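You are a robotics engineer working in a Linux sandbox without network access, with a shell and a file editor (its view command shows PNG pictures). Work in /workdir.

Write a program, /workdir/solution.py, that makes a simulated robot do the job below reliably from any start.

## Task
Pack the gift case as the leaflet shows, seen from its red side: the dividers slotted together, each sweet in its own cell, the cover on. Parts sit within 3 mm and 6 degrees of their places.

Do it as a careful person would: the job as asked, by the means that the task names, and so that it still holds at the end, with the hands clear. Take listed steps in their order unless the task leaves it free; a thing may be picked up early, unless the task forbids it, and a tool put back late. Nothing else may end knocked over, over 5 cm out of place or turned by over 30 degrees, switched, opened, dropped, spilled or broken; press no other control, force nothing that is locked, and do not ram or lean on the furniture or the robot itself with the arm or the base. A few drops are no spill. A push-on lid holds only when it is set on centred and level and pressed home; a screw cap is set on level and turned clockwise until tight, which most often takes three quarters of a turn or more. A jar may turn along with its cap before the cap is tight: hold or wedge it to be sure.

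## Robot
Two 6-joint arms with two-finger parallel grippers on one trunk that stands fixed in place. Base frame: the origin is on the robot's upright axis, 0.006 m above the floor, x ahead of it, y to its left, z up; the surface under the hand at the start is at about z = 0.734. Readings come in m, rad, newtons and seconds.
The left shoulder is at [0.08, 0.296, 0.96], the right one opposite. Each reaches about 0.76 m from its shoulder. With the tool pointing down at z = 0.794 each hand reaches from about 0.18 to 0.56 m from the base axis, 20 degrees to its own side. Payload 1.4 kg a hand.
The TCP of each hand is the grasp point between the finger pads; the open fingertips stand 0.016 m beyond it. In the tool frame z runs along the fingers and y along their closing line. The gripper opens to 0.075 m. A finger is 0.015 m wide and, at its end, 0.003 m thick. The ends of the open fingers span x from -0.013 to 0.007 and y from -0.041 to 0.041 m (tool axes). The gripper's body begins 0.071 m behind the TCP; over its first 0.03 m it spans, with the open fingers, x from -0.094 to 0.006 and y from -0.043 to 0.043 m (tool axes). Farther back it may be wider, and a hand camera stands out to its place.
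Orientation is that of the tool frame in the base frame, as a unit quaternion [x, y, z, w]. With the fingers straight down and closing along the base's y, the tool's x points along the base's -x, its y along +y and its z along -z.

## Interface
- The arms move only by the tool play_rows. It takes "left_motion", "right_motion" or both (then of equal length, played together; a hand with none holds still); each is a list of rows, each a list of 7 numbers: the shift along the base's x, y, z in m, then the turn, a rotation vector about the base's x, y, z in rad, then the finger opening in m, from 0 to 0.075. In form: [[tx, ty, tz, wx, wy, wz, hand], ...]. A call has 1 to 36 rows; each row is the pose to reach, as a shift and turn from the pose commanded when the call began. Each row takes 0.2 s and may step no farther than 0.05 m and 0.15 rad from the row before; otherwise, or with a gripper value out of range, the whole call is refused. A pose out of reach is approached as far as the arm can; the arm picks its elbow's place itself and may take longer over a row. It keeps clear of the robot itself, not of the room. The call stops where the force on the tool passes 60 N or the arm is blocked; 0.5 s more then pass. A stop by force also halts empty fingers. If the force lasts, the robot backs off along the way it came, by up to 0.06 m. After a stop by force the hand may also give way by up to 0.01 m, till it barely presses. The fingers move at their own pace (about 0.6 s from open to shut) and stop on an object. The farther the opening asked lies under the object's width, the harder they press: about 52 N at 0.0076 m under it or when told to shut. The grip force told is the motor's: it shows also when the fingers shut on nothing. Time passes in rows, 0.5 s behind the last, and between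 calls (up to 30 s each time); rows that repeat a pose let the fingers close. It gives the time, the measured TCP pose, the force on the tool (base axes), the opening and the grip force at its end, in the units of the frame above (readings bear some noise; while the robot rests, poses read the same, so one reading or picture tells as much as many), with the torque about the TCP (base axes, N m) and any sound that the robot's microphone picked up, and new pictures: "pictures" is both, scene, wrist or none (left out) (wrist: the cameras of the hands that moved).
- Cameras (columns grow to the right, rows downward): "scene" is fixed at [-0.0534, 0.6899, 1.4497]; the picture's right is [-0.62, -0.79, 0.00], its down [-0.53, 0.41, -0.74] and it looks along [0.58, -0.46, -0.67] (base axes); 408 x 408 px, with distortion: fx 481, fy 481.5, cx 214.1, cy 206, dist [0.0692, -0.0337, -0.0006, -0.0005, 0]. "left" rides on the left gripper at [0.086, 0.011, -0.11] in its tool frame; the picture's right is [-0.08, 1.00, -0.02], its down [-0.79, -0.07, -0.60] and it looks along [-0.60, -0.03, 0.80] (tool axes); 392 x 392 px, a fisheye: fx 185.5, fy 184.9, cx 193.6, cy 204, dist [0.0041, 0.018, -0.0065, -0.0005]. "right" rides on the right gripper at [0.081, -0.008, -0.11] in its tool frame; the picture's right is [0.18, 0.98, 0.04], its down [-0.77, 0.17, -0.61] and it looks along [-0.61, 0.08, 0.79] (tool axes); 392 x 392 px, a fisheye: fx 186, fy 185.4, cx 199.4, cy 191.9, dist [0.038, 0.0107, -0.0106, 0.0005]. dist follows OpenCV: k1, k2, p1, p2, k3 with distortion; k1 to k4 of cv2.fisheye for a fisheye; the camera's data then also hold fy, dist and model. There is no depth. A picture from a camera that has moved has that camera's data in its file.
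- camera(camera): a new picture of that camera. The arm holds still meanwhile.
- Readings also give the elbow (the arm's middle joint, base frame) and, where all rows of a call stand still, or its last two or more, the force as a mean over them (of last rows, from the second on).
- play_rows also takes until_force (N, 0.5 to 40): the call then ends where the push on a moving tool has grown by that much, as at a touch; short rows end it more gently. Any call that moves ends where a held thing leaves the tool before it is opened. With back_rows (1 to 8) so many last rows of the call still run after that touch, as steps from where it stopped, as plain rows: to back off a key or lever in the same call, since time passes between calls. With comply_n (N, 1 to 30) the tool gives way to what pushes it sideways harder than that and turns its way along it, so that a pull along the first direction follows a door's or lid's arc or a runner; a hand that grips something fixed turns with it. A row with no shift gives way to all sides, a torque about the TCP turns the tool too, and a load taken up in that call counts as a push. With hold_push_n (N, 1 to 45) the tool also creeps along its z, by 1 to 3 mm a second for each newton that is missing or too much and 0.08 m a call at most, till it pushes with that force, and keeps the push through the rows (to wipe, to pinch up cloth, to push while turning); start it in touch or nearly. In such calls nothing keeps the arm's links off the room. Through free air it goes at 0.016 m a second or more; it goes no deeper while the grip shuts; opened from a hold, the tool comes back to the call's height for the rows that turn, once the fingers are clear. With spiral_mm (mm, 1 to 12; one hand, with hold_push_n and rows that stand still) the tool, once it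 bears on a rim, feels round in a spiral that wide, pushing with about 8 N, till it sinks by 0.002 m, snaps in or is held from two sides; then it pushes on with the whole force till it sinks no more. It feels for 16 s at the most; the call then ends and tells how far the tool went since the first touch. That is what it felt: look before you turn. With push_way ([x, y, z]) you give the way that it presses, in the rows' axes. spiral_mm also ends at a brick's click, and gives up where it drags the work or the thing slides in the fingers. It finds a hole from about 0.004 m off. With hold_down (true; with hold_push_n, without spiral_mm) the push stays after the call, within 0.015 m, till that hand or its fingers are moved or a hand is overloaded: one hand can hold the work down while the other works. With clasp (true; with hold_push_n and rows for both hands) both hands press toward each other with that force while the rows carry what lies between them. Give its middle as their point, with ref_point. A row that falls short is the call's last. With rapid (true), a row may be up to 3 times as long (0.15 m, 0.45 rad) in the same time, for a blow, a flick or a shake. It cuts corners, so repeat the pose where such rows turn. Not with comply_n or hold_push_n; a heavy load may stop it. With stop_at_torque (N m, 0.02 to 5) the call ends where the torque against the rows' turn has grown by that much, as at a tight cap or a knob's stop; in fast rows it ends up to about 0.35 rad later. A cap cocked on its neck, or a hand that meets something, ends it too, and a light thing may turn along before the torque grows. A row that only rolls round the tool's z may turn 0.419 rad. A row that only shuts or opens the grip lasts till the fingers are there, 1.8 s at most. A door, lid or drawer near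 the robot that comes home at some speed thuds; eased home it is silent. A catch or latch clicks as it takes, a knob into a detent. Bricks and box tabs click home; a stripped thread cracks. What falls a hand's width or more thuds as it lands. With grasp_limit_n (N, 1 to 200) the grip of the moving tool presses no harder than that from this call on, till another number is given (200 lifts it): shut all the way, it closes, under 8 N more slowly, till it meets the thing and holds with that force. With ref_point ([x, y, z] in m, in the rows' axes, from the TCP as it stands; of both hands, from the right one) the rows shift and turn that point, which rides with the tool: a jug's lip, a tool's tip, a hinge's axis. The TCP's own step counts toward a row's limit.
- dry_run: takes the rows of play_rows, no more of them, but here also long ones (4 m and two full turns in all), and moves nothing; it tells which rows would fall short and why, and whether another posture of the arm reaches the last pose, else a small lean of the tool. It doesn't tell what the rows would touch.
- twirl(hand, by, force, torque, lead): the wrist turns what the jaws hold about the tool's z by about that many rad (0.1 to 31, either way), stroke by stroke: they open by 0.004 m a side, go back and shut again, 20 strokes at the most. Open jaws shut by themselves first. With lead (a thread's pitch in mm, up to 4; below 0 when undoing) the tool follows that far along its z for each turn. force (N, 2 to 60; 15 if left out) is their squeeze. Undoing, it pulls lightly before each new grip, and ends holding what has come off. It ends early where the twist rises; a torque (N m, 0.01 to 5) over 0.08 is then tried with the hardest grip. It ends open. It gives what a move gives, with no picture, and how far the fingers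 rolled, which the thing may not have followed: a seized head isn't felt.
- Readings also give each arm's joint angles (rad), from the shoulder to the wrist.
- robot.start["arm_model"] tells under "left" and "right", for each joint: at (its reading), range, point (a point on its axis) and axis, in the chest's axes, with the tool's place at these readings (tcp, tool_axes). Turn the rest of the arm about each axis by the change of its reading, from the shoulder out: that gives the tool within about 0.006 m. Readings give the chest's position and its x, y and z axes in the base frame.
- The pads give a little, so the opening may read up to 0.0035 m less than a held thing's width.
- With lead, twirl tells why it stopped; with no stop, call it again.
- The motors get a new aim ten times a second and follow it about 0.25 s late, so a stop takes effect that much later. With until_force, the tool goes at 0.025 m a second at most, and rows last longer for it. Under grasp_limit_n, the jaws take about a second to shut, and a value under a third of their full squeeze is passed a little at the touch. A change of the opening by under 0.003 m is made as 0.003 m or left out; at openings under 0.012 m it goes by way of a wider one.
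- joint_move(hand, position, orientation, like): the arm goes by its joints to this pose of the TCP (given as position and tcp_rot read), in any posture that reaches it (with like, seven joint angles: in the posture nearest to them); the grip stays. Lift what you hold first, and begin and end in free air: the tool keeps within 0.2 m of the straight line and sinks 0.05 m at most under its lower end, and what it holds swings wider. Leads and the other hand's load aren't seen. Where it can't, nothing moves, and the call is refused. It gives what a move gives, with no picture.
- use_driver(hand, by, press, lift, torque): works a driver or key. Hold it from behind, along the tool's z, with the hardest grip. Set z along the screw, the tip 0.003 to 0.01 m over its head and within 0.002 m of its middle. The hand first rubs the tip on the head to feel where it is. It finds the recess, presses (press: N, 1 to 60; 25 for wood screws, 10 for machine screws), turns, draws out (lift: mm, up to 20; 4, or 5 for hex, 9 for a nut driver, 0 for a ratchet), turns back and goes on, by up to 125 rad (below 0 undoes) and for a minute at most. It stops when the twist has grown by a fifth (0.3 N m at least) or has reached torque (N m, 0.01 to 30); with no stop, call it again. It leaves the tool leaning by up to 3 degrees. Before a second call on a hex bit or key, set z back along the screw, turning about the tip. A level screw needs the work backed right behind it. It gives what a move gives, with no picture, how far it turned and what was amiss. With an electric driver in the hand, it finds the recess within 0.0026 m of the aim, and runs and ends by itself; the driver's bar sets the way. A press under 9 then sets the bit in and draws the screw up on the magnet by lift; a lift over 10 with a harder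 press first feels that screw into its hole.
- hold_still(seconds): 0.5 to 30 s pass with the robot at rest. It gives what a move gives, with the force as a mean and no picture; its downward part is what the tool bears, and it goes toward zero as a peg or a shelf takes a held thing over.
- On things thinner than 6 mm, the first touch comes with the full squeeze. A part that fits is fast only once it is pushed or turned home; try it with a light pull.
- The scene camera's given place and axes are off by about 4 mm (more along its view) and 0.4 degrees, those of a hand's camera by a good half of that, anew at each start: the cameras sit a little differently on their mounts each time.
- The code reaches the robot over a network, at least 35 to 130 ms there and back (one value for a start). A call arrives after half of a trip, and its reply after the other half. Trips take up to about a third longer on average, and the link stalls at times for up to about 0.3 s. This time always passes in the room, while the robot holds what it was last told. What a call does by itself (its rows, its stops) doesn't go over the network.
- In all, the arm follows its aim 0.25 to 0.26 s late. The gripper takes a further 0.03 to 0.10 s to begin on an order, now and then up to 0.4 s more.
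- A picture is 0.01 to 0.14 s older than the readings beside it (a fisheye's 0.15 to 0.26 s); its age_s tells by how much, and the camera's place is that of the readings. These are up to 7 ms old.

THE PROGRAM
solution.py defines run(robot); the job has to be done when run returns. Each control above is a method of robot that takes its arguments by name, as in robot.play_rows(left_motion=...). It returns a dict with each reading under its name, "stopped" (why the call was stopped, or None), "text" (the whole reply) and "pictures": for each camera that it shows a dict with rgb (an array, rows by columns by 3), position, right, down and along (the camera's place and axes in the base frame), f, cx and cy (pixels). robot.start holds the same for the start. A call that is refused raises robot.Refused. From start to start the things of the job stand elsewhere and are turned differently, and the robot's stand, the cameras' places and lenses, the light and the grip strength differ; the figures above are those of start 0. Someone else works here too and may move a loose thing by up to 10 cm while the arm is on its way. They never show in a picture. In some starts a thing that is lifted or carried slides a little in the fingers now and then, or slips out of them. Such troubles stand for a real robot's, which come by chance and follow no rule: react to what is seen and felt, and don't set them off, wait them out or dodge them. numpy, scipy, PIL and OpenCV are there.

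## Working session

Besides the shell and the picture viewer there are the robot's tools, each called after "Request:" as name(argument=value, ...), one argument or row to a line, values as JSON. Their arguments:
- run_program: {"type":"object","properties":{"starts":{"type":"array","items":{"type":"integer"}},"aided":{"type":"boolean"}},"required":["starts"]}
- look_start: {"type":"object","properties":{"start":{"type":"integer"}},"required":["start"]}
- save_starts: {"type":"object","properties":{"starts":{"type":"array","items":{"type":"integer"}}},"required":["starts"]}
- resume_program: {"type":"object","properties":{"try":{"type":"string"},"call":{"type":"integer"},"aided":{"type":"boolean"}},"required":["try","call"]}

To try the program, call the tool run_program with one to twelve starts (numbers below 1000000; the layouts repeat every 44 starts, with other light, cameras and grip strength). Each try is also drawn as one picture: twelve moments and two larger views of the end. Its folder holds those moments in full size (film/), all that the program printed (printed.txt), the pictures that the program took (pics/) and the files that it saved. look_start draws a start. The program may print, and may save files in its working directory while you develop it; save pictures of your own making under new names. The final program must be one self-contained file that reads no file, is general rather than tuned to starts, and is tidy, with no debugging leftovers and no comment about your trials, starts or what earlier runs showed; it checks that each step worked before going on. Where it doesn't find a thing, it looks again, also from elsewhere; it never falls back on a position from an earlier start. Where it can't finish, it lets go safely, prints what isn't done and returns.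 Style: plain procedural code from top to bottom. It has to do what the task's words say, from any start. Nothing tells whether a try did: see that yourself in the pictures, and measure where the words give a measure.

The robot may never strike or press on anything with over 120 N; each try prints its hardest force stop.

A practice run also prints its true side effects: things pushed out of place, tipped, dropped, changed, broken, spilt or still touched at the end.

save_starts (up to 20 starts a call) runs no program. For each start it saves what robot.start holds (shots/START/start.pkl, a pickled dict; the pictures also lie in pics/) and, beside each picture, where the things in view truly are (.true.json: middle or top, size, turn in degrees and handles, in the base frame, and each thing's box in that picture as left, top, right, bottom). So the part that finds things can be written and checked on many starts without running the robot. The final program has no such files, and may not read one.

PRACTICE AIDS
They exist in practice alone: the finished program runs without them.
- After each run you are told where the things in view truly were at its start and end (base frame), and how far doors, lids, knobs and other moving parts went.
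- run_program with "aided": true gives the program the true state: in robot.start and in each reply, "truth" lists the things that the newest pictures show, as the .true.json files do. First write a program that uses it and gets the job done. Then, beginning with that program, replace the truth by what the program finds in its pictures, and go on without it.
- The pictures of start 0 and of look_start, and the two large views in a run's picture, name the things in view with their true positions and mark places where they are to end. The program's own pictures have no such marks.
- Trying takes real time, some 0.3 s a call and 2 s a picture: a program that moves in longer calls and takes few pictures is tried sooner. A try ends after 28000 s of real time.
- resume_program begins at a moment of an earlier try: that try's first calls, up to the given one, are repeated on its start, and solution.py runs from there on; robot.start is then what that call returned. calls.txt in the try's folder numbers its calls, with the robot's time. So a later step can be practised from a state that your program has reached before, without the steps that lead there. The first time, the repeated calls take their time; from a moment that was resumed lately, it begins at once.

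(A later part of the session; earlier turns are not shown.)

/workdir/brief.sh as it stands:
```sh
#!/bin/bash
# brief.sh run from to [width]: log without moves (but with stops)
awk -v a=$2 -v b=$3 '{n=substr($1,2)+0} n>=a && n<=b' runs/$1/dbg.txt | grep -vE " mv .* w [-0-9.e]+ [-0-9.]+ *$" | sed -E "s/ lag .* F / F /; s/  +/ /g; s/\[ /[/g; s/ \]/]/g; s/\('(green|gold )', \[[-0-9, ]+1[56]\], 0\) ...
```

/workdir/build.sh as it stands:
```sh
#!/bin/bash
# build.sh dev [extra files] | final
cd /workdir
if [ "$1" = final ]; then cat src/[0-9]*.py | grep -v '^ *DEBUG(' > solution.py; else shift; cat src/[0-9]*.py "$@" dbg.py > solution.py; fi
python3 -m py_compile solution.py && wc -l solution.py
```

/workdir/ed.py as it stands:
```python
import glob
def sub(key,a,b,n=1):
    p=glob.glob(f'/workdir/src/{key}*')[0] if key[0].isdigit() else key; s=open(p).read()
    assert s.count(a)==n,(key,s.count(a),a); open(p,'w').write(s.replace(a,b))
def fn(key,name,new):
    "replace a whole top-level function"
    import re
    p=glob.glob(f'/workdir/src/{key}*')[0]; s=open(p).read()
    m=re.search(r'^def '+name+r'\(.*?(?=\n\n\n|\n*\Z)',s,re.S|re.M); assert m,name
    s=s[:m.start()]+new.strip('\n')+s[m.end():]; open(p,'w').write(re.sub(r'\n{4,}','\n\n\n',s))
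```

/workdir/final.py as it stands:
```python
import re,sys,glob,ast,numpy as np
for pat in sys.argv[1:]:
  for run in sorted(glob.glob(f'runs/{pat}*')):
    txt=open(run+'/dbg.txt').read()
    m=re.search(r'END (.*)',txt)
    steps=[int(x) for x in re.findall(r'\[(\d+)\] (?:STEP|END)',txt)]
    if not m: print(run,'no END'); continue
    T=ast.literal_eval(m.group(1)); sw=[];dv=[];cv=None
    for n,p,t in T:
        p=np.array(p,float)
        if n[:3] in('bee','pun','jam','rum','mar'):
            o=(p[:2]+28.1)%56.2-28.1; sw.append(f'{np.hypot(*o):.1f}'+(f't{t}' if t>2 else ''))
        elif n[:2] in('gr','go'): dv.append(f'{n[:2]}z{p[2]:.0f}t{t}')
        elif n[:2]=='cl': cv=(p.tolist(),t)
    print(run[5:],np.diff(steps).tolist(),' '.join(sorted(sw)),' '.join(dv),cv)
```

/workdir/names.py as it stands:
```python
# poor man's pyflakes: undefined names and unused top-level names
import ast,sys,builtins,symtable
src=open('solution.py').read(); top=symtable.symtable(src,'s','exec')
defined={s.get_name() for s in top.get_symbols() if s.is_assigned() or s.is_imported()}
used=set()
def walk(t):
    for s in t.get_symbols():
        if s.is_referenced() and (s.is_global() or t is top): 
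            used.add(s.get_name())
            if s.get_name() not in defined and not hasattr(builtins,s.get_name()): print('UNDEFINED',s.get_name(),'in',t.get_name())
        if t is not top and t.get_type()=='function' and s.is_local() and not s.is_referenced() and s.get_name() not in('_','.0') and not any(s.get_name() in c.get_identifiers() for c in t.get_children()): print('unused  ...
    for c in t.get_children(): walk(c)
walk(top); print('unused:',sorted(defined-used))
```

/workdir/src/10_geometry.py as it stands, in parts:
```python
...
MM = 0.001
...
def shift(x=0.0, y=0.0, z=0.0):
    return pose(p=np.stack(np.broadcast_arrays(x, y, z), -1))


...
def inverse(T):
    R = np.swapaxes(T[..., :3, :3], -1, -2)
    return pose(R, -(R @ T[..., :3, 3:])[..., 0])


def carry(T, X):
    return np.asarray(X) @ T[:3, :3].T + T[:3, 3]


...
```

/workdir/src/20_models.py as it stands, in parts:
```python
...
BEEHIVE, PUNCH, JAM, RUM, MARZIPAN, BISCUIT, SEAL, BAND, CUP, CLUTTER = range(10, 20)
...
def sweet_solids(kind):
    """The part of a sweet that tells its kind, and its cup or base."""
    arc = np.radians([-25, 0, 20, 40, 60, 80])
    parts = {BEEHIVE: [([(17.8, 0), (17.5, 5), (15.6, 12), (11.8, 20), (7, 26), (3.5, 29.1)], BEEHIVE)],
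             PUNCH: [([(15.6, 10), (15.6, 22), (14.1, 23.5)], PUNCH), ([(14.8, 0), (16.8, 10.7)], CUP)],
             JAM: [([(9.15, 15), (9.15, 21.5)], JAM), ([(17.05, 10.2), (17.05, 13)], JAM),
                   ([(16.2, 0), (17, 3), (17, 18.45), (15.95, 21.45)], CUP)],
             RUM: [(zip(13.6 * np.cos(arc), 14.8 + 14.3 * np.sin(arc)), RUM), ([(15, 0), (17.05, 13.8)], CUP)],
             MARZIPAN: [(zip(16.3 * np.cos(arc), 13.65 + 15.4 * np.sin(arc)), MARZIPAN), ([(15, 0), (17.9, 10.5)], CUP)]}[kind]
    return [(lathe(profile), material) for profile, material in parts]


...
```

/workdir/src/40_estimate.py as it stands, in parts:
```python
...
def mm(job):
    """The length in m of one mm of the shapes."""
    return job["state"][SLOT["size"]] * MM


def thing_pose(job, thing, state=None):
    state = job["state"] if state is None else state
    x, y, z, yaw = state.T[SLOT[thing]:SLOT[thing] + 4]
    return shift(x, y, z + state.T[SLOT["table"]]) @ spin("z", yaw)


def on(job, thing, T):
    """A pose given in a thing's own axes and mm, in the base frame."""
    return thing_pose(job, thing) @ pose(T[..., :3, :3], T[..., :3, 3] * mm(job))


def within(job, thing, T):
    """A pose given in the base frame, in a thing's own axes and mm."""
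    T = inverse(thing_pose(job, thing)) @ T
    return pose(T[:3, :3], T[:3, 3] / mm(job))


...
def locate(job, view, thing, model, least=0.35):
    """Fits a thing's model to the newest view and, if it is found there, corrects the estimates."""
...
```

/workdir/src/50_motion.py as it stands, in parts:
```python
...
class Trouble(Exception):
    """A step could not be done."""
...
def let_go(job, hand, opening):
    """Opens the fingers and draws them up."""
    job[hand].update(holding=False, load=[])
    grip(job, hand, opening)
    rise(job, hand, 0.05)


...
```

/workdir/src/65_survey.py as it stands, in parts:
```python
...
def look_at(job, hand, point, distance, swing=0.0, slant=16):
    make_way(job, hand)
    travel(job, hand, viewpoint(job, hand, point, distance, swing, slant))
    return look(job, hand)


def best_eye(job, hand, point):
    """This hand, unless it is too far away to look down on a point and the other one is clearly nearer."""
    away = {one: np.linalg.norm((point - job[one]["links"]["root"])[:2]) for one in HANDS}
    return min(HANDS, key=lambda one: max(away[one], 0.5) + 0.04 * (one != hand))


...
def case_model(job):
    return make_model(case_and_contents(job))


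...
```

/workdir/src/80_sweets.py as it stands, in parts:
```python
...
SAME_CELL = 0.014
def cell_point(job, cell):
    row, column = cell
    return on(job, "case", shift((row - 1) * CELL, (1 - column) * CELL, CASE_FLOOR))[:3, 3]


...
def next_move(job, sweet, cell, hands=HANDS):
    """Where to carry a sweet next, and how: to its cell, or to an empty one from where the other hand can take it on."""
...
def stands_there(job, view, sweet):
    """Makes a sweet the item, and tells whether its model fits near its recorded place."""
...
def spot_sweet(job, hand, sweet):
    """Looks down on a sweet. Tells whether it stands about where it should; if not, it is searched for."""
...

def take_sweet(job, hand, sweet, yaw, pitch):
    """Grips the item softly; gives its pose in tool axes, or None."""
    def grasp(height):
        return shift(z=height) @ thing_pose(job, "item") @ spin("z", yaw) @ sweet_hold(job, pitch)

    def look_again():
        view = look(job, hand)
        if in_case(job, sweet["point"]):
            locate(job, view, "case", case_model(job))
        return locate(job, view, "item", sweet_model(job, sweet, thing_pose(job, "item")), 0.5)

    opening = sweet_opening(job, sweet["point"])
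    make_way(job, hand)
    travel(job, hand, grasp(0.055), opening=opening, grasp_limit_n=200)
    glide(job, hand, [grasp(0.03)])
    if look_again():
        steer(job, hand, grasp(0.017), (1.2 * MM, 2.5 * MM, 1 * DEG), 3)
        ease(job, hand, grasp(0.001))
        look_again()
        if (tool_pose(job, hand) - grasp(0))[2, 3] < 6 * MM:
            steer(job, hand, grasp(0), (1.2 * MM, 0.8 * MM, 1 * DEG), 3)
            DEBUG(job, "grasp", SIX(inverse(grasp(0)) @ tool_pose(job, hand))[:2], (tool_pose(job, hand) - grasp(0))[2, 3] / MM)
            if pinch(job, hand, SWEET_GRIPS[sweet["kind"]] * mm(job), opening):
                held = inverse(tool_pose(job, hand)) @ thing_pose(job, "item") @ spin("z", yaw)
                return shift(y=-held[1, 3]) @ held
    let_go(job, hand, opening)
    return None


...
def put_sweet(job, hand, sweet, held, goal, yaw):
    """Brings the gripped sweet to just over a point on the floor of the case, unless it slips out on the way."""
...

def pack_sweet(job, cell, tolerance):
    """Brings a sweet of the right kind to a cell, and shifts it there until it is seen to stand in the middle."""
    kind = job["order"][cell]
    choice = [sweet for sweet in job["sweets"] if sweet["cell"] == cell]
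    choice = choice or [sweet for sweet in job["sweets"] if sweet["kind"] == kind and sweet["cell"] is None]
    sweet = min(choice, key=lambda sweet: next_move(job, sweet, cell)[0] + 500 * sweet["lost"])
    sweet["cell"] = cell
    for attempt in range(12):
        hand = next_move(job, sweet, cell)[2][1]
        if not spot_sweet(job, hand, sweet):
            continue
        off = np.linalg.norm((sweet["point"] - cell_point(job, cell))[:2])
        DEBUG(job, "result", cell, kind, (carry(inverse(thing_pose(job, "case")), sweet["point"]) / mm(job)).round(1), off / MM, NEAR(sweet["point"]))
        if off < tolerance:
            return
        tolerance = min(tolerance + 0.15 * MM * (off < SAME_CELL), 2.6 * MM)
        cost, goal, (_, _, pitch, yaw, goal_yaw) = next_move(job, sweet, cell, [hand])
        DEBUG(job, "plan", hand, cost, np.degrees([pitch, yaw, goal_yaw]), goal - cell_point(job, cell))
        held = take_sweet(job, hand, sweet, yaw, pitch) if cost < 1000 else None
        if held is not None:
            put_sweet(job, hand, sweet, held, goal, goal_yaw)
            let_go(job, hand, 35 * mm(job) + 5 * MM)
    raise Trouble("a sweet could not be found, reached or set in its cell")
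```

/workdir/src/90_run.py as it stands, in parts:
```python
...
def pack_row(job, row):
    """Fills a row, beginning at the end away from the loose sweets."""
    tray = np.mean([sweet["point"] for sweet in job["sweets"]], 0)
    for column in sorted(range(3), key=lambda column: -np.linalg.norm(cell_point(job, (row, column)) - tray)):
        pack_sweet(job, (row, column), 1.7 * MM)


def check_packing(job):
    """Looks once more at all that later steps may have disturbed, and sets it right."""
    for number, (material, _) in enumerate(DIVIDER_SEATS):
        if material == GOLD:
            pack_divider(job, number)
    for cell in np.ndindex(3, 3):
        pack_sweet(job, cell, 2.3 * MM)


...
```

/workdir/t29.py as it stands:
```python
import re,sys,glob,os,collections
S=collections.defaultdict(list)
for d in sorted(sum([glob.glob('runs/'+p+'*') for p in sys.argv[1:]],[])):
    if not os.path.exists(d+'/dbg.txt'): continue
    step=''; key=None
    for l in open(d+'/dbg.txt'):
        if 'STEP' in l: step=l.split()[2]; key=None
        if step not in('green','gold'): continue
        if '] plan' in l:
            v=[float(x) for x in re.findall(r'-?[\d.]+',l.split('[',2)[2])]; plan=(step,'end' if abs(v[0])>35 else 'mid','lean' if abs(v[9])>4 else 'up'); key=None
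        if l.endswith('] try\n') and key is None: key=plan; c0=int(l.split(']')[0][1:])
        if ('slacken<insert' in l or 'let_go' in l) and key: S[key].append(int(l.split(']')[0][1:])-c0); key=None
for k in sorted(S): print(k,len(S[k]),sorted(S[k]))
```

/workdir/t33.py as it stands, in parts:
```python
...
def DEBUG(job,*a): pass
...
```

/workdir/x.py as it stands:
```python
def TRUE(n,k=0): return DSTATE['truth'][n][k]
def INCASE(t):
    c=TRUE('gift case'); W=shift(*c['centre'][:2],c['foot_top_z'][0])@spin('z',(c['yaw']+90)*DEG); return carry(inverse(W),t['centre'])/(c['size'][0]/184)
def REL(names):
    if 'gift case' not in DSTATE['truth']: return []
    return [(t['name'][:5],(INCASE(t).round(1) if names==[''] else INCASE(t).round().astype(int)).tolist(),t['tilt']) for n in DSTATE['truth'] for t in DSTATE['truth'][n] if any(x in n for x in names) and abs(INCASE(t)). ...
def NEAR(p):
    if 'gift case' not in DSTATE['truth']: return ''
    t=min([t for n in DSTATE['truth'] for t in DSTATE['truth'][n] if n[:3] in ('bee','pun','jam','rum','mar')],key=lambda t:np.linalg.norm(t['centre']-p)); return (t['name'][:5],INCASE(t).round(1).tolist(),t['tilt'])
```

View /workdir/v/a.png

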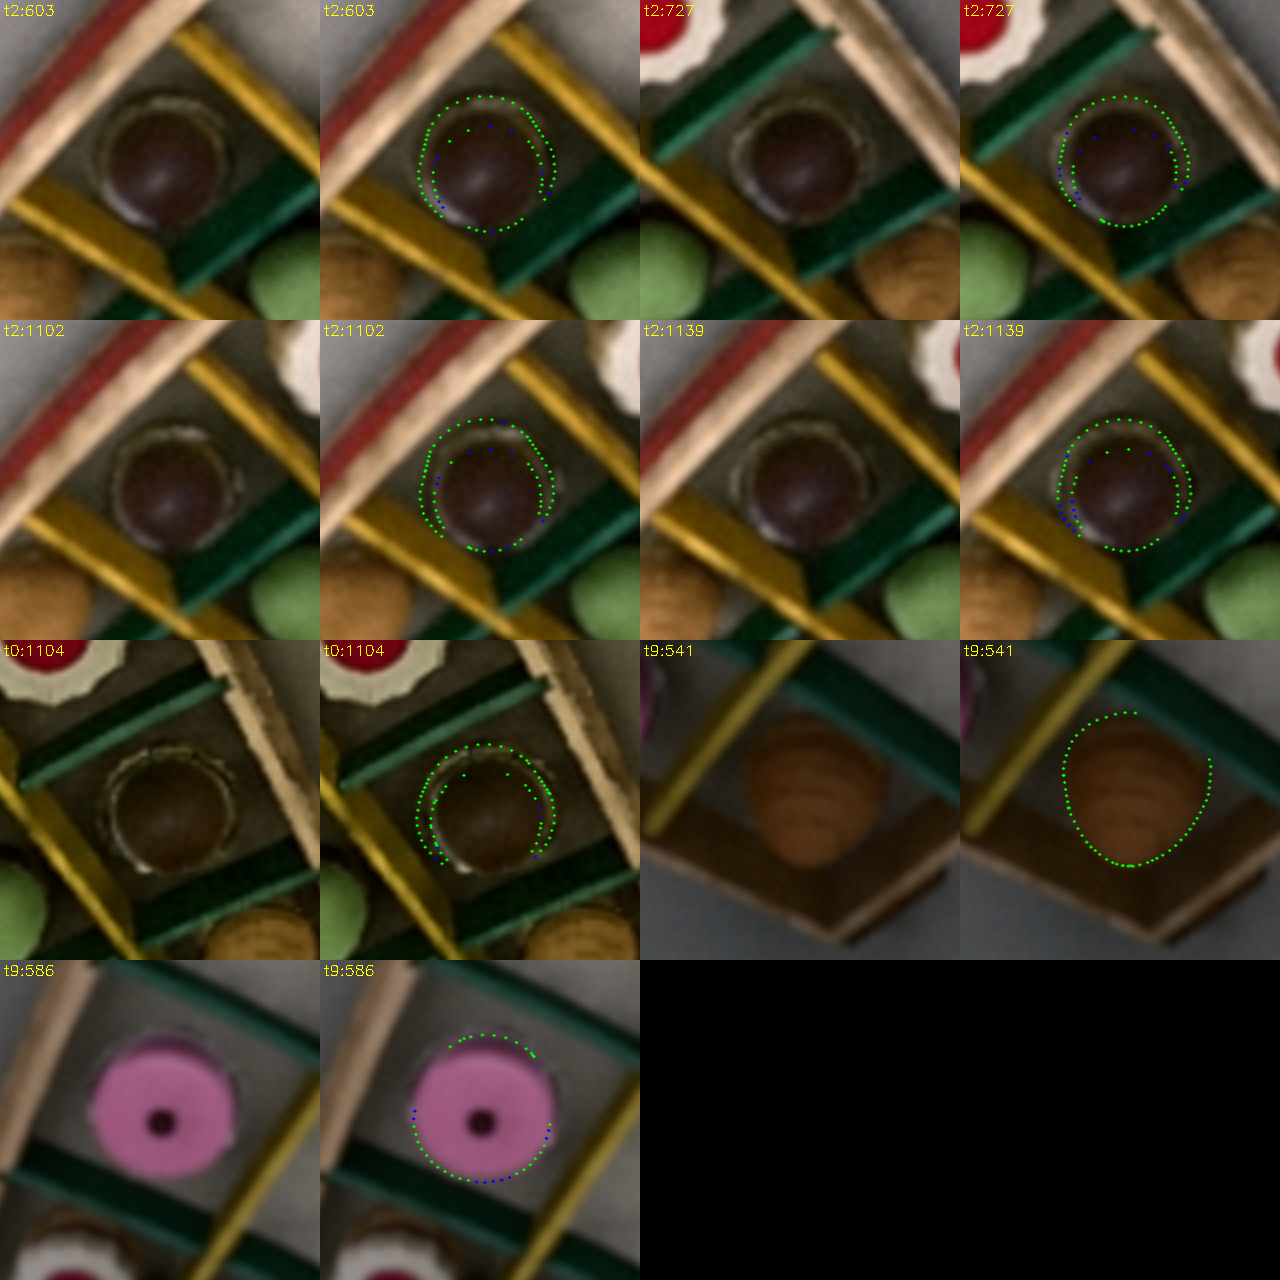

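```bash
cd /workdir && python3 - <<'EOF'
from ed import *
sub('20','[(17.8, 0), (17.5, 5), (15.6, 12), (11.8, 20), (7, 26), (3.5, 29.1)]','[(17.8, 0.8), (17.5, 5.9), (15.6, 12.9), (11.8, 20.9), (7, 26.9), (3.5, 30)]')
sub('20','[(15.6, 10), (15.6, 22), (14.1, 23.5)], PUNCH), ([(14.8, 0), (16.8, 10.7)]','[(15.6, 10), (15.6, 22.4), (14.1, 23.9)], PUNCH), ([(14.8, 0), (16.8, 11)]')
sub('20','13.65 + 15.4 * np.sin(arc)), MARZIPAN), ([(15, 0), (17.9, 10.5)]','14.5 + 15.4 * np.sin(arc)), MARZIPAN), ([(15, 0), (17.9, 11.3)]')
sub('80','''def take_sweet(job''','''def measure_sweet(job, hand, sweet):
    """Looks at a sweet in its cell from other sides too, till two views agree or one is outvoted."""
    places = [within(job, "case", shift(*sweet["point"]))[:3, 3]]
    for swing in (0.8, -0.8):
        view = look_at(job, best_eye(job, hand, sweet["point"]), sweet["point"] + [0, 0, 0.015], 0.17, swing, 24)
        locate(job, view, "case", case_model(job))
        if stands_there(job, view, sweet):
            places.append(within(job, "case", shift(*sweet["point"]))[:3, 3])
            if np.ptp(places, axis=0).max() < 1.2:
                break
    DEBUG(job, "places", np.array(places)[:, :2].ravel())
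    sweet.update(point=on(job, "case", shift(*np.median(places, 0)))[:3, 3], lost=False)


def take_sweet(job''')
fn('80','pack_sweet','''def pack_sweet(job, cell, tolerance):
    """Brings a sweet of the right kind to a cell, and shifts it there until it is seen to stand in the middle."""
    kind = job["order"][cell]
    choice = [sweet for sweet in job["sweets"] if sweet["cell"] == cell]
    choice = choice or [sweet for sweet in job["sweets"] if sweet["kind"] == kind and sweet["cell"] is None]
    sweet = min(choice, key=lambda sweet: next_move(job, sweet, cell)[0] + 500 * sweet["lost"])
    sweet["cell"], misses = cell, []
    for attempt in range(18):
        hand = next_move(job, sweet, cell)[2][1]
        if not spot_sweet(job, hand, sweet):
            continue
        if np.linalg.norm(sweet["point"] - cell_point(job, cell)) < SAME_CELL:
            measure_sweet(job, hand, sweet)
            misses.append((sweet["point"] - cell_point(job, cell)) * [1, 1, 0])
            off = np.linalg.norm(misses[-1])
            DEBUG(job, "result", cell, kind, (carry(inverse(thing_pose(job, "case")), sweet["point"]) / mm(job)).round(1), off / MM, NEAR(sweet["point"]))
            if off < tolerance + 0.15 * MM * len(misses):
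                return
            if len(misses) == 8:
                print(f"A sweet stays {off / MM:.0f} mm from the middle of its cell.")
                return
        cost, goal, (_, _, pitch, yaw, goal_yaw) = next_move(job, sweet, cell, [hand])
        DEBUG(job, "plan", hand, cost, np.degrees([pitch, yaw, goal_yaw]), goal - cell_point(job, cell))
        held = take_sweet(job, hand, sweet, yaw, pitch) if cost < 1000 else None
        if held is not None:
            put_sweet(job, hand, sweet, held, goal - np.clip(0.3 * sum(misses[1:]), -2 * MM, 2 * MM), goal_yaw)
            let_go(job, hand, 35 * mm(job) + 5 * MM)
    raise Trouble("a sweet could not be found, reached or set in its cell")
''')
sub('90','1.7 * MM','1.2 * MM'); sub('90','2.3 * MM','1.7 * MM')
EOF
time OMP_NUM_THREADS=1 python3 t33.py 036 042 | cut -c1-150; ./build.sh dev x.py; python3 names.py | grep -v "unused local"
```

```text
bee 75 mean [ 0.11 -0.19  0.09 -0.18  0.64  5.28] sd [0.55 0.65 0.51 0.69] radial~1,tan,x,y [ 0.09 -0.33 -3.21  3.22]
jam 82 mean [ 0.06 -0.1  -0.05 -0.12  0.62  5.33] sd [0.58 0.57 0.55 0.6 ] radial~1,tan,x,y [ 0.1  -0.13 -9.04 -8.82]
mar 35 mean [ 0.21 -0.12  0.14 -0.2   0.63  5.26] sd [0.64 0.36 0.56 0.48] radial~1,tan,x,y [ 0.18 -0.34 -4.41  7.24]
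pun 72 mean [ 0.1  -0.22  0.12 -0.18  0.73  5.26] sd [0.65 0.48 0.65 0.5 ] radial~1,tan,x,y [ 4.21 -0.05 -4.22  3.99]
rum 84 mean [ 0.09 -0.15  0.07 -0.23  0.55  5.24] sd [1.01 0.65 0.85 0.83] radial~1,tan,x,y [-7.24 -0.3  -7.34  7.22]
[('rum', '036_start0', 1104, [2.7, -1.3]), ('rum', '036_start2', 1102, [1.7, -1.9]), ('rum', '036_start2', 1139, [2.9, -1.7]), ('pun', '036_start9', 5
{'036_start0': np.float64(1.0041), '036_start2': np.float64(0.9962), '036_start20': np.float64(0.9916), '036_start25': np.float64(0.9964), '036_start3
1823 solution.py
unused: []
real	1m2.748s
user	1m56.551s
sys	0m7.154s
```

```bash
cd /workdir && python3 - <<'EOF'
from ed import *
sub('80','if len(misses) == 8:','if len(misses) >= 8 and off < 6 * MM:')
EOF
./build.sh dev x.py
```

```text
1823 solution.py
```

Request:
run_program(
  starts=[5,3,4,6,8,10,11,23],
  aided=true,
)

```text
start 5: the program ran to its end; ended at 1270 s after 720 calls; force stops 0; side effects: none; picture: runs/046_start5/film.png
truly, at the start (base frame, m): green divider middle [0.351, -0.169, 0.754], turned -113.0 degrees; gold divider middle [0.41, -0.194, 0.754], turned -113.0 degrees; green divider middle [0.381, -0.182, 0.754], turned -113.0 degrees; gold divider middle [0.44, -0.207, 0.754], turned -113.0 degrees; beehive sweet middle [0.411, 0.386, 0.757], turned 44.0 degrees; punch cake middle [0.486, 0.425, 0.755], turned 127.0 degrees; jam biscuit middle [0.605, 0.299, 0.753], turned -156.0 degrees; rum ball middle [0.6, 0.366, 0.756], turned 120.0 degrees; marzipan dome middle [0.538, 0.275, 0.756], turned -136.0 degrees; punch cake middle [0.44, 0.338, 0.755], turned 105.0 degrees; jam biscuit middle [0.488, 0.265, 0.753], turned 69.0 degrees; rum ball middle [0.576, 0.422, 0.756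], turned -93.0 degrees; beehive sweet middle [0.543, 0.35, 0.757], turned 80.0 degrees; clear cover middle [0.634, -0.242, 0.762], turned -88.0 degrees; divider rack middle [0.396, -0.188, 0.744], turned -113.0 degrees; gift case middle [0.535, 0.072, 0.752], turned -86.0 degrees
truly, at the end (base frame, m): green divider middle [0.564, 0.073, 0.753], turned -86.0 degrees; gold divider middle [0.532, 0.101, 0.753], turned -177.0 degrees; green divider middle [0.504, 0.07, 0.753], turned -87.0 degrees; gold divider middle [0.535, 0.042, 0.753], turned -177.0 degrees; beehive sweet middle [0.479, 0.009, 0.759], turned -4.0 degrees; punch cake middle [0.596, 0.075, 0.757], turned 111.0 degrees; jam biscuit middle [0.472, 0.127, 0.755], turned 174.0 degrees; rum ball middle [0.474, 0.068, 0.758], turned 90.0 degrees; marzipan dome middle [0.535, 0.072, 0.758], turned -175.0 degrees; punch cake middle [0.539, 0.011, 0.757], turned 45.0 degrees; jam biscuit middle [0.599, 0.015, 0.755], turned 76.0 degrees; rum ball middle [0.529, 0.132, 0.758], turned -101.0 degrees; beehive sweet middle [0.59, 0.135, 0.759], turned 80.0 degrees; clear cover middle [0.535, 0.072, 0.783], turned -86.0 degrees; sweets tray middle [0.524, 0.349, 0.741], turned -69.0 degrees; divider rack middle [0.395, -0.188, 0.744], turned -113.0 degrees

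start 3: the program ran to its end; ended at 117 s after 51 calls; force stops 0; side effects: none; picture: runs/046_start3/film.png
truly, at the start (base frame, m): green divider middle [0.315, -0.249, 0.752], turned -82.0 degrees; gold divider middle [0.373, -0.241, 0.751], turned -82.0 degrees; green divider middle [0.344, -0.245, 0.752], turned -82.0 degrees; gold divider middle [0.401, -0.237, 0.751], turned -82.0 degrees; beehive sweet middle [0.418, 0.184, 0.755], turned -136.0 degrees; punch cake middle [0.482, 0.314, 0.753], turned -31.0 degrees; jam biscuit middle [0.462, 0.15, 0.751], turned -119.0 degrees; rum ball middle [0.423, 0.244, 0.754], turned -83.0 degrees; marzipan dome middle [0.429, 0.338, 0.754], turned 172.0 degrees; punch cake middle [0.326, 0.217, 0.753], turned 101.0 degrees; jam biscuit middle [0.528, 0.305, 0.751], turned 27.0 degrees; rum ball middle [0.51, 0.212, 0.754], turned 169.0 degrees; beehive sweet middle [0.373, 0.304, 0.755], turned -172.0 degrees; clear cover middle [0.622, -0.302, 0.759], turned -61.0 degrees; divider rack middle [0.358, -0.243, 0.742], turned -82.0 degrees; sweets tray middle [0.439, 0.254, 0.74], turned -117.0 degrees
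truly, at the end (base frame, m): green divider middle [0.315, -0.249, 0.752], turned -82.0 degrees; gold divider middle [0.373, -0.241, 0.751], turned -82.0 degrees; green divider middle [0.344, -0.245, 0.752], turned -82.0 degrees; gold divider middle [0.401, -0.237, 0.751], turned -82.0 degrees; beehive sweet middle [0.418, 0.184, 0.755], turned -136.0 degrees; punch cake middle [0.482, 0.314, 0.753], turned -31.0 degrees; jam biscuit middle [0.462, 0.15, 0.751], turned -119.0 degrees; rum ball middle [0.423, 0.244, 0.754], turned -83.0 degrees; marzipan dome middle [0.429, 0.338, 0.754], turned 172.0 degrees; punch cake middle [0.326, 0.217, 0.753], turned 101.0 degrees; jam biscuit middle [0.528, 0.305, 0.751], turned 27.0 degrees; rum ball middle [0.51, 0.212, 0.754], turned 169.0 degrees; beehive sweet middle [0.373, 0.304, 0.755], turned -172.0 degrees; clear cover middle [0.622, -0.302, 0.759], turned -61.0 degrees; divider rack middle [0.358, -0.243, 0.742], turned -82.0 degrees; sweets tray middle [0.439, 0.254, 0.74], turned -117.0 degrees
Stopped: the packing card can't be read. Not done: finding the parts, green divider, green divider, gold divider, gold divider, back row of sweets, middle row of sweets, front row of sweets, last check of the packing, cover.

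start 4: the program ran to its end; ended at 1307 s after 730 calls; force stops 0; side effects: none; picture: runs/046_start4/film.png
truly, at the start (base frame, m): green divider middle [0.34, -0.269, 0.765], turned -83.0 degrees; gold divider middle [0.402, -0.261, 0.764], turned -83.0 degrees; green divider middle [0.371, -0.265, 0.765], turned -83.0 degrees; gold divider middle [0.432, -0.258, 0.764], turned -83.0 degrees; beehive sweet middle [0.476, 0.172, 0.767], turned 98.0 degrees; punch cake middle [0.548, 0.342, 0.766], turned -10.0 degrees; jam biscuit middle [0.426, 0.336, 0.764], turned -104.0 degrees; rum ball middle [0.507, 0.214, 0.767], turned 137.0 degrees; marzipan dome middle [0.591, 0.195, 0.766], turned 47.0 degrees; punch cake middle [0.435, 0.256, 0.766], turned -141.0 degrees; jam biscuit middle [0.482, 0.327, 0.764], turned 66.0 degrees; rum ball middle [0.566, 0.249, 0.767], turned 82.0 degrees; beehive sweet middle [0.5, 0.265, 0.767], turned -115.0 degrees; clear cover middle [0.579, -0.281, 0.772], turned -86.0 degrees; sweets tray middle [0.51, 0.261, 0.752], turned -82.0 degrees; divider rack middle [0.386, -0.263, 0.754], turned -83.0 degrees
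truly, at the end (base frame, m): green divider middle [0.539, -0.019, 0.763], turned 89.0 degrees; gold divider middle [0.51, 0.01, 0.763], turned 179.0 degrees; green divider middle [0.481, -0.018, 0.763], turned -91.0 degrees; gold divider middle [0.509, -0.048, 0.763], turned 179.0 degrees; beehive sweet middle [0.568, 0.038, 0.769], turned 99.0 degrees; punch cake middle [0.567, -0.02, 0.767], turned -47.0 degrees; jam biscuit middle [0.567, -0.08, 0.765], turned -154.0 degrees; rum ball middle [0.453, -0.018, 0.768], turned 98.0 degrees; marzipan dome middle [0.51, -0.02, 0.768], turned 17.0 degrees; punch cake middle [0.51, -0.078, 0.767], turned -174.0 degrees; jam biscuit middle [0.453, 0.039, 0.765], turned 59.0 degrees; rum ball middle [0.51, 0.04, 0.768], turned 44.0 degrees; beehive sweet middle [0.451, -0.076, 0.769], turned -116.0 degrees; clear cover middle [0.51, -0.018, 0.792], turned -91.0 degrees; divider rack middle [0.386, -0.263, 0.754], turned -83.0 degrees; sweets tray middle [0.51, 0.261, 0.752], turned -82.0 degrees

start 6: the program ran to its end; ended at 1992 s after 1489 calls; force stops 0; side effects: none; picture: runs/046_start6/film.png
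truly, at the start (base frame, m): green divider middle [0.263, -0.219, 0.762], turned -81.0 degrees; gold divider middle [0.324, -0.209, 0.762], turned -81.0 degrees; green divider middle [0.294, -0.214, 0.762], turned -81.0 degrees; gold divider middle [0.355, -0.204, 0.762], turned -81.0 degrees; beehive sweet middle [0.504, 0.379, 0.765], turned 99.0 degrees; punch cake middle [0.584, 0.202, 0.763], turned -60.0 degrees; jam biscuit middle [0.42, 0.376, 0.761], turned -63.0 degrees; rum ball middle [0.562, 0.303, 0.764], turned -138.0 degrees; marzipan dome middle [0.586, 0.344, 0.764], turned 135.0 degrees; punch cake middle [0.489, 0.242, 0.763], turned 23.0 degrees; jam biscuit middle [0.411, 0.228, 0.761], turned -80.0 degrees; rum ball middle [0.411, 0.287, 0.764], turned -53.0 degrees; beehive sweet middle [0.497, 0.318, 0.765], turned 149.0 degrees; clear cover middle [0.505, -0.29, 0.769], turned -78.0 degrees; divider rack middle [0.309, -0.212, 0.751], turned -81.0 degrees; gift case middle [0.494, -0.006, 0.759], turned -96.0 degrees
truly, at the end (base frame, m): green divider middle [0.523, -0.008, 0.761], turned -96.0 degrees; gold divider middle [0.497, 0.023, 0.761], turned 175.0 degrees; green divider middle [0.466, -0.002, 0.761], turned -96.0 degrees; gold divider middle [0.491, -0.034, 0.761], turned 174.0 degrees; beehive sweet middle [0.557, 0.046, 0.766], turned 39.0 degrees; punch cake middle [0.552, -0.012, 0.764], turned -90.0 degrees; jam biscuit middle [0.42, 0.376, 0.761], turned -63.0 degrees; rum ball middle [0.562, 0.303, 0.764], turned -138.0 degrees; marzipan dome middle [0.494, -0.004, 0.765], turned 84.0 degrees; punch cake middle [0.487, -0.062, 0.764], turned -14.0 degrees; jam biscuit middle [0.545, -0.069, 0.762], turned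 -141.0 degrees; rum ball middle [0.411, 0.287, 0.764], turned -53.0 degrees; beehive sweet middle [0.497, 0.318, 0.765], turned 149.0 degrees; clear cover middle [0.505, -0.29, 0.769], turned -78.0 degrees; divider rack middle [0.308, -0.212, 0.751], turned -81.0 degrees; sweets tray middle [0.503, 0.297, 0.749], turned -93.0 degrees
Stopped: a sweet could not be found, reached or set in its cell. Not done: middle row of sweets, front row of sweets, last check of the packing, cover.

start 8: the program ran to its end; ended at 1301 s after 736 calls; force stops 0; side effects: none; picture: runs/046_start8/film.png
truly, at the start (base frame, m): green divider middle [0.413, -0.274, 0.764], turned -95.0 degrees; gold divider middle [0.469, -0.279, 0.764], turned -95.0 degrees; green divider middle [0.441, -0.277, 0.764], turned -95.0 degrees; gold divider middle [0.497, -0.282, 0.764], turned -95.0 degrees; beehive sweet middle [0.452, 0.17, 0.767], turned -10.0 degrees; punch cake middle [0.461, 0.328, 0.766], turned 49.0 degrees; jam biscuit middle [0.404, 0.307, 0.764], turned -126.0 degrees; rum ball middle [0.549, 0.325, 0.767], turned 131.0 degrees; marzipan dome middle [0.515, 0.166, 0.766], turned 30.0 degrees; punch cake middle [0.544, 0.256, 0.766], turned -114.0 degrees; jam biscuit middle [0.378, 0.158, 0.764], turned -110.0 degrees; rum ball middle [0.457, 0.244, 0.767], turned 70.0 degrees; beehive sweet middle [0.408, 0.234, 0.767], turned -52.0 degrees; clear cover middle [0.626, -0.275, 0.771], turned -97.0 degrees; divider rack middle [0.455, -0.278, 0.755], turned -95.0 degrees; sweets tray middle [0.471, 0.245, 0.753], turned -94.0 degrees
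truly, at the end (base frame, m): green divider middle [0.53, -0.045, 0.763], turned -92.0 degrees; gold divider middle [0.504, -0.018, 0.763], turned 178.0 degrees; green divider middle [0.477, -0.043, 0.763], turned -92.0 degrees; gold divider middle [0.502, -0.07, 0.763], turned 177.0 degrees; beehive sweet middle [0.559, 0.005, 0.768], turned -49.0 degrees; punch cake middle [0.5, -0.096, 0.766], turned -3.0 degrees; jam biscuit middle [0.454, 0.009, 0.764], turned -180.0 degrees; rum ball middle [0.451, -0.042, 0.767], turned 79.0 degrees; marzipan dome middle [0.504, -0.045, 0.767], turned -6.0 degrees; punch cake middle [0.556, -0.047, 0.766], turned -151.0 degrees; jam biscuit middle [0.555, -0.1, 0.764], turned -123.0 degrees; rum ball middle [0.506, 0.008, 0.767], turned 26.0 degrees; beehive sweet middle [0.449, -0.094, 0.768], turned -90.0 degrees; clear cover middle [0.503, -0.045, 0.789], turned -92.0 degrees; divider rack middle [0.454, -0.278, 0.755], turned -96.0 degrees; sweets tray middle [0.471, 0.245, 0.753], turned -94.0 degrees

start 10: the program ran to its end; ended at 1249 s after 680 calls; force stops 0; side effects: none; picture: runs/046_start10/film.png
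truly, at the start (base frame, m): green divider middle [0.392, -0.185, 0.746], turned -94.0 degrees; gold divider middle [0.449, -0.189, 0.746], turned -94.0 degrees; green divider middle [0.421, -0.187, 0.746], turned -94.0 degrees; gold divider middle [0.477, -0.19, 0.746], turned -94.0 degrees; beehive sweet middle [0.515, 0.35, 0.749], turned -164.0 degrees; punch cake middle [0.598, 0.367, 0.748], turned 73.0 degrees; jam biscuit middle [0.463, 0.199, 0.746], turned -65.0 degrees; rum ball middle [0.602, 0.232, 0.749], turned 27.0 degrees; marzipan dome middle [0.545, 0.209, 0.748], turned -157.0 degrees; punch cake middle [0.45, 0.261, 0.748], turned -74.0 degrees; jam biscuit middle [0.599, 0.303, 0.746], turned -97.0 degrees; rum ball middle [0.549, 0.264, 0.749], turned -154.0 degrees; beehive sweet middle [0.456, 0.359, 0.749], turned -75.0 degrees; clear cover middle [0.589, -0.274, 0.753], turned -93.0 degrees; divider rack middle [0.435, -0.188, 0.737], turned -94.0 degrees; gift case middle [0.502, 0.016, 0.744], turned -96.0 degrees
truly, at the end (base frame, m): green divider middle [0.528, 0.014, 0.745], turned -95.0 degrees; gold divider middle [0.504, 0.043, 0.745], turned 175.0 degrees; green divider middle [0.475, 0.019, 0.745], turned -96.0 degrees; gold divider middle [0.499, -0.01, 0.745], turned 174.0 degrees; beehive sweet middle [0.56, 0.062, 0.75], turned 136.0 degrees; punch cake middle [0.555, 0.012, 0.749], turned 13.0 degrees; jam biscuit middle [0.455, 0.074, 0.747], turned -102.0 degrees; rum ball middle [0.45, 0.021, 0.75], turned -17.0 degrees; marzipan dome middle [0.502, 0.017, 0.749], turned 159.0 degrees; punch cake middle [0.497, -0.038, 0.749], turned -126.0 degrees; jam biscuit middle [0.55, -0.042, 0.747], turned -142.0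 degrees; rum ball middle [0.507, 0.068, 0.75], turned 153.0 degrees; beehive sweet middle [0.445, -0.031, 0.75], turned -134.0 degrees; clear cover middle [0.501, 0.016, 0.771], turned -95.0 degrees; divider rack middle [0.432, -0.188, 0.737], turned -95.0 degrees; sweets tray middle [0.536, 0.284, 0.735], turned -89.0 degrees

start 11: the program ran to its end; ended at 1206 s after 697 calls; force stops 0; side effects: none; picture: runs/046_start11/film.png
truly, at the start (base frame, m): green divider middle [0.348, -0.162, 0.761], turned -61.0 degrees; gold divider middle [0.404, -0.131, 0.761], turned -61.0 degrees; green divider middle [0.376, -0.146, 0.761], turned -61.0 degrees; gold divider middle [0.432, -0.116, 0.761], turned -61.0 degrees; beehive sweet middle [0.481, 0.429, 0.764], turned -87.0 degrees; punch cake middle [0.451, 0.302, 0.762], turned 68.0 degrees; jam biscuit middle [0.343, 0.456, 0.76], turned 140.0 degrees; rum ball middle [0.377, 0.306, 0.763], turned 77.0 degrees; marzipan dome middle [0.48, 0.351, 0.763], turned -17.0 degrees; punch cake middle [0.349, 0.377, 0.762], turned -28.0 degrees; jam biscuit middle [0.415, 0.346, 0.76], turned 92.0 degrees; rum ball middle [0.399, 0.426, 0.763], turned -82.0 degrees; beehive sweet middle [0.316, 0.321, 0.764], turned -108.0 degrees; clear cover middle [0.616, -0.171, 0.769], turned -94.0 degrees; divider rack middle [0.39, -0.139, 0.75], turned -61.0 degrees; gift case middle [0.467, 0.13, 0.758], turned -85.0 degrees
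truly, at the end (base frame, m): green divider middle [0.496, 0.133, 0.76], turned -85.0 degrees; gold divider middle [0.463, 0.16, 0.759], turned 4.0 degrees; green divider middle [0.436, 0.128, 0.76], turned -85.0 degrees; gold divider middle [0.468, 0.101, 0.759], turned 4.0 degrees; beehive sweet middle [0.521, 0.195, 0.765], turned -87.0 degrees; punch cake middle [0.526, 0.135, 0.763], turned 68.0 degrees; jam biscuit middle [0.402, 0.185, 0.761], turned 110.0 degrees; rum ball middle [0.462, 0.19, 0.764], turned 77.0 degrees; marzipan dome middle [0.465, 0.13, 0.764], turned -25.0 degrees; punch cake middle [0.472, 0.071, 0.763], turned -42.0 degrees; jam biscuit middle [0.531, 0.076, 0.761], turned 100.0 degrees; rum ball middle [0.406, 0.126, 0.764], turned -97.0 degrees; beehive sweet middle [0.412, 0.067, 0.765], turned -116.0 degrees; clear cover middle [0.465, 0.13, 0.789], turned -85.0 degrees; sweets tray middle [0.398, 0.368, 0.748], turned -98.0 degrees; divider rack middle [0.39, -0.139, 0.75], turned -61.0 degrees

start 23: the program ran to its end; ended at 1367 s after 774 calls; force stops 0; side effects: none; picture: runs/046_start23/film.png
truly, at the start (base frame, m): green divider middle [0.349, -0.279, 0.754], turned -102.0 degrees; gold divider middle [0.405, -0.291, 0.754], turned -102.0 degrees; green divider middle [0.377, -0.285, 0.754], turned -102.0 degrees; gold divider middle [0.434, -0.297, 0.754], turned -102.0 degrees; beehive sweet middle [0.426, 0.185, 0.757], turned 141.0 degrees; punch cake middle [0.562, 0.189, 0.756], turned 30.0 degrees; jam biscuit middle [0.492, 0.192, 0.754], turned 51.0 degrees; rum ball middle [0.572, 0.127, 0.757], turned 51.0 degrees; marzipan dome middle [0.493, 0.135, 0.756], turned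 163.0 degrees; punch cake middle [0.493, 0.237, 0.756], turned -73.0 degrees; jam biscuit middle [0.563, 0.239, 0.754], turned -99.0 degrees; rum ball middle [0.429, 0.122, 0.757], turned -87.0 degrees; beehive sweet middle [0.427, 0.239, 0.757], turned -10.0 degrees; clear cover middle [0.644, -0.335, 0.761], turned -78.0 degrees; divider rack middle [0.391, -0.288, 0.744], turned -102.0 degrees; sweets tray middle [0.505, 0.187, 0.743], turned -93.0 degrees
truly, at the end (base frame, m): green divider middle [0.594, -0.073, 0.753], turned 86.0 degrees; gold divider middle [0.569, -0.044, 0.753], turned 176.0 degrees; green divider middle [0.54, -0.069, 0.753], turned 86.0 degrees; gold divider middle [0.565, -0.098, 0.753], turned 176.0 degrees; beehive sweet middle [0.624, -0.021, 0.758], turned 111.0 degrees; punch cake middle [0.564, -0.123, 0.756], turned 7.0 degrees; jam biscuit middle [0.608, -0.129, 0.754], turned -15.0 degrees; rum ball middle [0.572, 0.127, 0.757], turned 51.0 degrees; marzipan dome middle [0.568, -0.071, 0.757], turned 140.0 degrees; punch cake middle [0.621, -0.075, 0.756], turned -95.0 degrees; jam biscuit middle [0.563, 0.239, 0.754], turned -99.0 degrees; rum ball middle [0.571, -0.018, 0.757], turned -94.0 degrees; beehive sweet middle [0.509, -0.121, 0.758], turned -40.0 degrees; clear cover middle [0.644, -0.335, 0.761], turned -78.0 degrees; divider rack middle [0.39, -0.288, 0.744], turned -102.0 degrees
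Stopped: a sweet could not be found, reached or set in its cell. Not done: front row of sweets, last check of the packing, cover.
```

```bash
cd /workdir && python3 final.py 046; python3 t29.py 046; python3 t31.py 046 | head -3; sed -n 60,142p src/65_survey.py; ./brief.sh 046_start3 0 60 | cut -c1-200 | grep -v sweet
```

```text
046_start10 [31, 32, 64, 33, 34, 165, 121, 115, 51, 34] 0.6 0.6 0.8 1.0 1.1 1.2 1.4 1.8 2.2 goz15t3 goz15t0 grz15t0 grz15t0 ([-1.1, -0.1, 42.8], 0)
046_start11 [31, 86, 63, 30, 32, 143, 115, 114, 44, 39] 0.5 0.6 0.8 0.9 0.9 1.0 1.3 1.3 1.4 goz15t0 goz15t0 grz16t0 grz16t0 ([-0.9, 0.1, 43.4], 0)
046_start23 [30, 32, 31, 31, 33, 174, 189, 254] 0.4 0.4 0.7 1.0 1.1 1.6 9.0 goz16t0 goz16t0 grz16t0 grz16t0 None
046_start3 [51]   None
046_start4 [31, 34, 28, 36, 34, 164, 180, 143, 50, 30] 0.0 1.0 1.0 1.0 1.0 1.0 1.3 1.3 1.9 grz14t0 grz14t0 goz14t0 goz14t0 ([-0.0, 1.0, 42.6], 0)
046_start5 [30, 33, 43, 35, 66, 134, 179, 117, 48, 35] 0.2 0.2 0.8 0.9 0.9 1.1 1.4 1.9 2.1 goz15t0 goz15t0 grz15t0 grz15t0 ([0.1, 0.9, 43.0], 0)
046_start6 [31, 30, 29, 33, 34, 125, 1207] 0.1 0.9 1.0 1.0 1.3 goz16t0 goz16t0 grz16t0 grz16t0 None
046_start8 [29, 32, 31, 32, 33, 137, 168, 195, 45, 34] 0.0 0.5 0.5 0.8 0.8 1.0 1.3 2.0 2.8 grz15t0 grz15t0 goz15t0 goz15t0 ([-1.1, -0.0, 42.8], 0)
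('gold', 'end', 'up') 14 [7, 8, 10, 11, 11, 11, 12, 12, 12, 13, 13, 13, 15, 45]
('green', 'end', 'up') 17 [7, 8, 8, 8, 9, 9, 10, 10, 10, 10, 11, 11, 11, 12, 12, 17, 30]
def in_case(job, point):
    return abs(within(job, "case", shift(*point))[:2, 3]).max() < CASE_OUTER


def find(job, views, thing, model, **where):
    """Searches the views for the case or the rack, and tells whether its model fits at one of the likeliest places."""
    for score, x, y, yaw in search(job, views, thing, most=2, **where):
        DEBUG(job, "find", thing, score, x, y, yaw)
        if score > 0.45:
            suppose(job, thing, [x, y, 0, yaw], [0.012, 0.012, 0, 4 * DEG])
            if any(locate(job, view, thing, model, 0.45) for view in by_steepness(job, views, thing_pose(job, thing)[:3, 3])[:2]):
                return True
    return False


def steepness(job, view, point):
    """The sine of the angle at which a view looks down on a point, or 0 if the point is hidden there."""
    free = sample(view["free"], pixels(job, view, point + lathe([(0, 20), (12, 20)], 4) * MM))
    return free.min() * unit(eye_pose(job, view)[:3, 3] - point)[2]


def by_steepness(job, views, point):
    return sorted(views, key=lambda view: -steepness(job, view, point))


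def read_order(job):
    """Looks out over the table, this way and that, until the packing card can be read."""
    for hand, side in (("right", 1), ("left", -1)):
        make_way(job, hand)
        for y, yaw, pitch in ((-0.03, 5, 58), (-0.15, -10, 55), (0.05, 25, 55), (-0.25, 0, 45), (-0.3, -30, 55)):
            travel(job, hand, shift(0.5, side * y, 1.0) @ pointing(side * yaw * DEG, pitch * DEG))
            order = read_card(look(job, hand))
            if order is not None:
                return order
    raise Trouble("the packing card can't be read")


def note_sweets(job, views, **where):
    """Finds again the sweets that are lost, and the loose ones that should show; any that is missing stays lost."""
    for sweet in job["sweets"]:
        searched = not where or abs(sweet["point"] - where["centre"])[:2].max() < where["reach"] - 0.01
        if searched and not in_case(job, sweet["point"]):
            sweet["lost"] |= max(steepness(job, view, sweet["point"]) for view in views) > 0.6
    known = [sweet["point"] for sweet in job["sweets"] if not sweet["lost"]]
    for kind in {sweet["kind"] for sweet in job["sweets"] if sweet["lost"]}:
        sweets = [sweet for sweet in job["sweets"] if sweet["lost"] and sweet["kind"] == kind]
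        places = search(job, views, kind, most=4, **where)
        merits = np.full((len(sweets), len(places) + len(sweets)), 0.25)
        for merit, sweet in zip(merits, sweets):
            gaps = np.array([np.linalg.norm(places[:, 1:3] - point[:2], axis=1) for point in [sweet["point"], *known, *sweet["not at"]]])
            merit[:len(places)] = (places[:, 0] - (gaps[0] > 0.015) * (0.15 + 0.2 * gaps[0])) * (gaps[1:] > 0.025).all(0)
        for sweet, k in zip(sweets, linear_sum_assignment(-merits)[1]):
            if k < len(places):
                DEBUG(job, "sweet", kind, places[k, 0], (places[k, 1:3] - sweet["point"][:2]) / MM)
                sweet["point"][:2], sweet["lost"] = places[k, 1:3], False


def survey(job):
    """Finds all the parts and the packing order, and learns the errors of both arms from views of the case."""
    job.update(packed=set(), sweets=[], racked={}, visited=[])
    views = look_round(job)
    for hand in HANDS:
        calibrate_mount(job, hand, views)
    for turned in (0.4, -0.4, None):
        if any(find(job, [view], "case", case_model(job)) for view in views[::-1]):
            break
        if turned is None:
            raise Trouble("the case is not to be found")
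        views = look_round(job, turned)
    for hand in HANDS:
        for distance, swing in ((0.27, 0), (0.19, 1), (0.19, -1)):
            locate(job, look_at(job, hand, thing_pose(job, "case")[:3, 3], distance, swing), "case", case_model(job))
    job["order"] = read_order(job)
    table = job["state"][SLOT["table"]]
    tray = np.median([search(job, views, kind)[0, 1:3] for kind in SYMBOLS], 0)
    job["sweets"] = [{"kind": kind, "point": np.r_[tray, table + TRAY_FLOOR * mm(job)], "lost": True, "not at": [], "cell": None}
                     for kind in job["order"].ravel()]
    note_sweets(job, views)
    _, x, y, yaw = search(job, views, "rack")[0]
    suppose(job, "rack", [x, y, 0, yaw], [0.012, 0.012, 0, 4 * DEG])
    job["cover"] = np.r_[search(job, views, "cover")[0, 1:3], table]


[0] STEP finding the parts
[14] mount 1 [1.41 -0.6 0.0 0.0 0.0 0.0]
[14] mount 1 [0.21 -0.2 3.2 0.0 0. -0.]
[14] find case 0.641 0.516 -0.012 -0.08727
[14] fit case 0.86 288 [10.1 -12.2 -14.6 1.6 -0.2 0.7]
[17] fit case 0.93 322 [2.1 0.1 5.4 0.1 -0.1 0.2]
[19] fit case 0.9 510 [-1.57 -4.6 -1.6 -0.0 -0.1 0.1]
[21] fit case 0.92 484 [1.1 -0.2 0.1 0. -0.2 -0.2]
[25] fit case 0.99 306 [2.0 -6.3 -0.5 -2.9 0.1 0.0]
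[27] fit case 0.83 413 [-0.6 -0.5 0.1 -0.4 0.0 0.1]
[29] fit case 0.87 400 [2.2 -0.2 2.3 0.2 -0.7 -0.1]
[31] card 0.4 None
[33] card 0.4 None
[35] card 0.4 None
[37] card 0.4 None
[39] card 0.4 None
[42] card 0.4 None
[44] card 0.4 None
[46] card 0.4 None
[48] card 0.4 None
[50] card 0.4 None
[51] END [('gift ', [0.0, 0.0, 13.5], 0)]
[51] cpu 5.76Traceback (most recent call last):
  File "/workdir/t31.py", line 18, in <module>
    for n,v in [('first',first),('again',again),*fv.items()]: print(n,len(v),np.percentile(v,[10,25,50,75,90,100]))
                                                                             ~~~~~~~~~~~~~^^^^^^^^^^^^^^^^^^^^^^^^
    return _quantile_unchecked(
        a, q, axis, out, overwrite_input, method, keepdims, weights)
    return _ureduce(a,
                    func=_quantile_ureduce_func,
    ...<5 lines>...
                    overwrite_input=overwrite_input,
                    method=method)
    r = func(a, **kwargs)
    result = _quantile(arr,
                       quantiles=q,
    ...<2 lines>...
                       out=out,
                       weights=wgt)
    slices_having_nans = np.isnan(arr[-1, ...])
                                  ~~~^^^^^^^^^
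IndexError: index -1 is out of bounds for axis 0 with size 0
```

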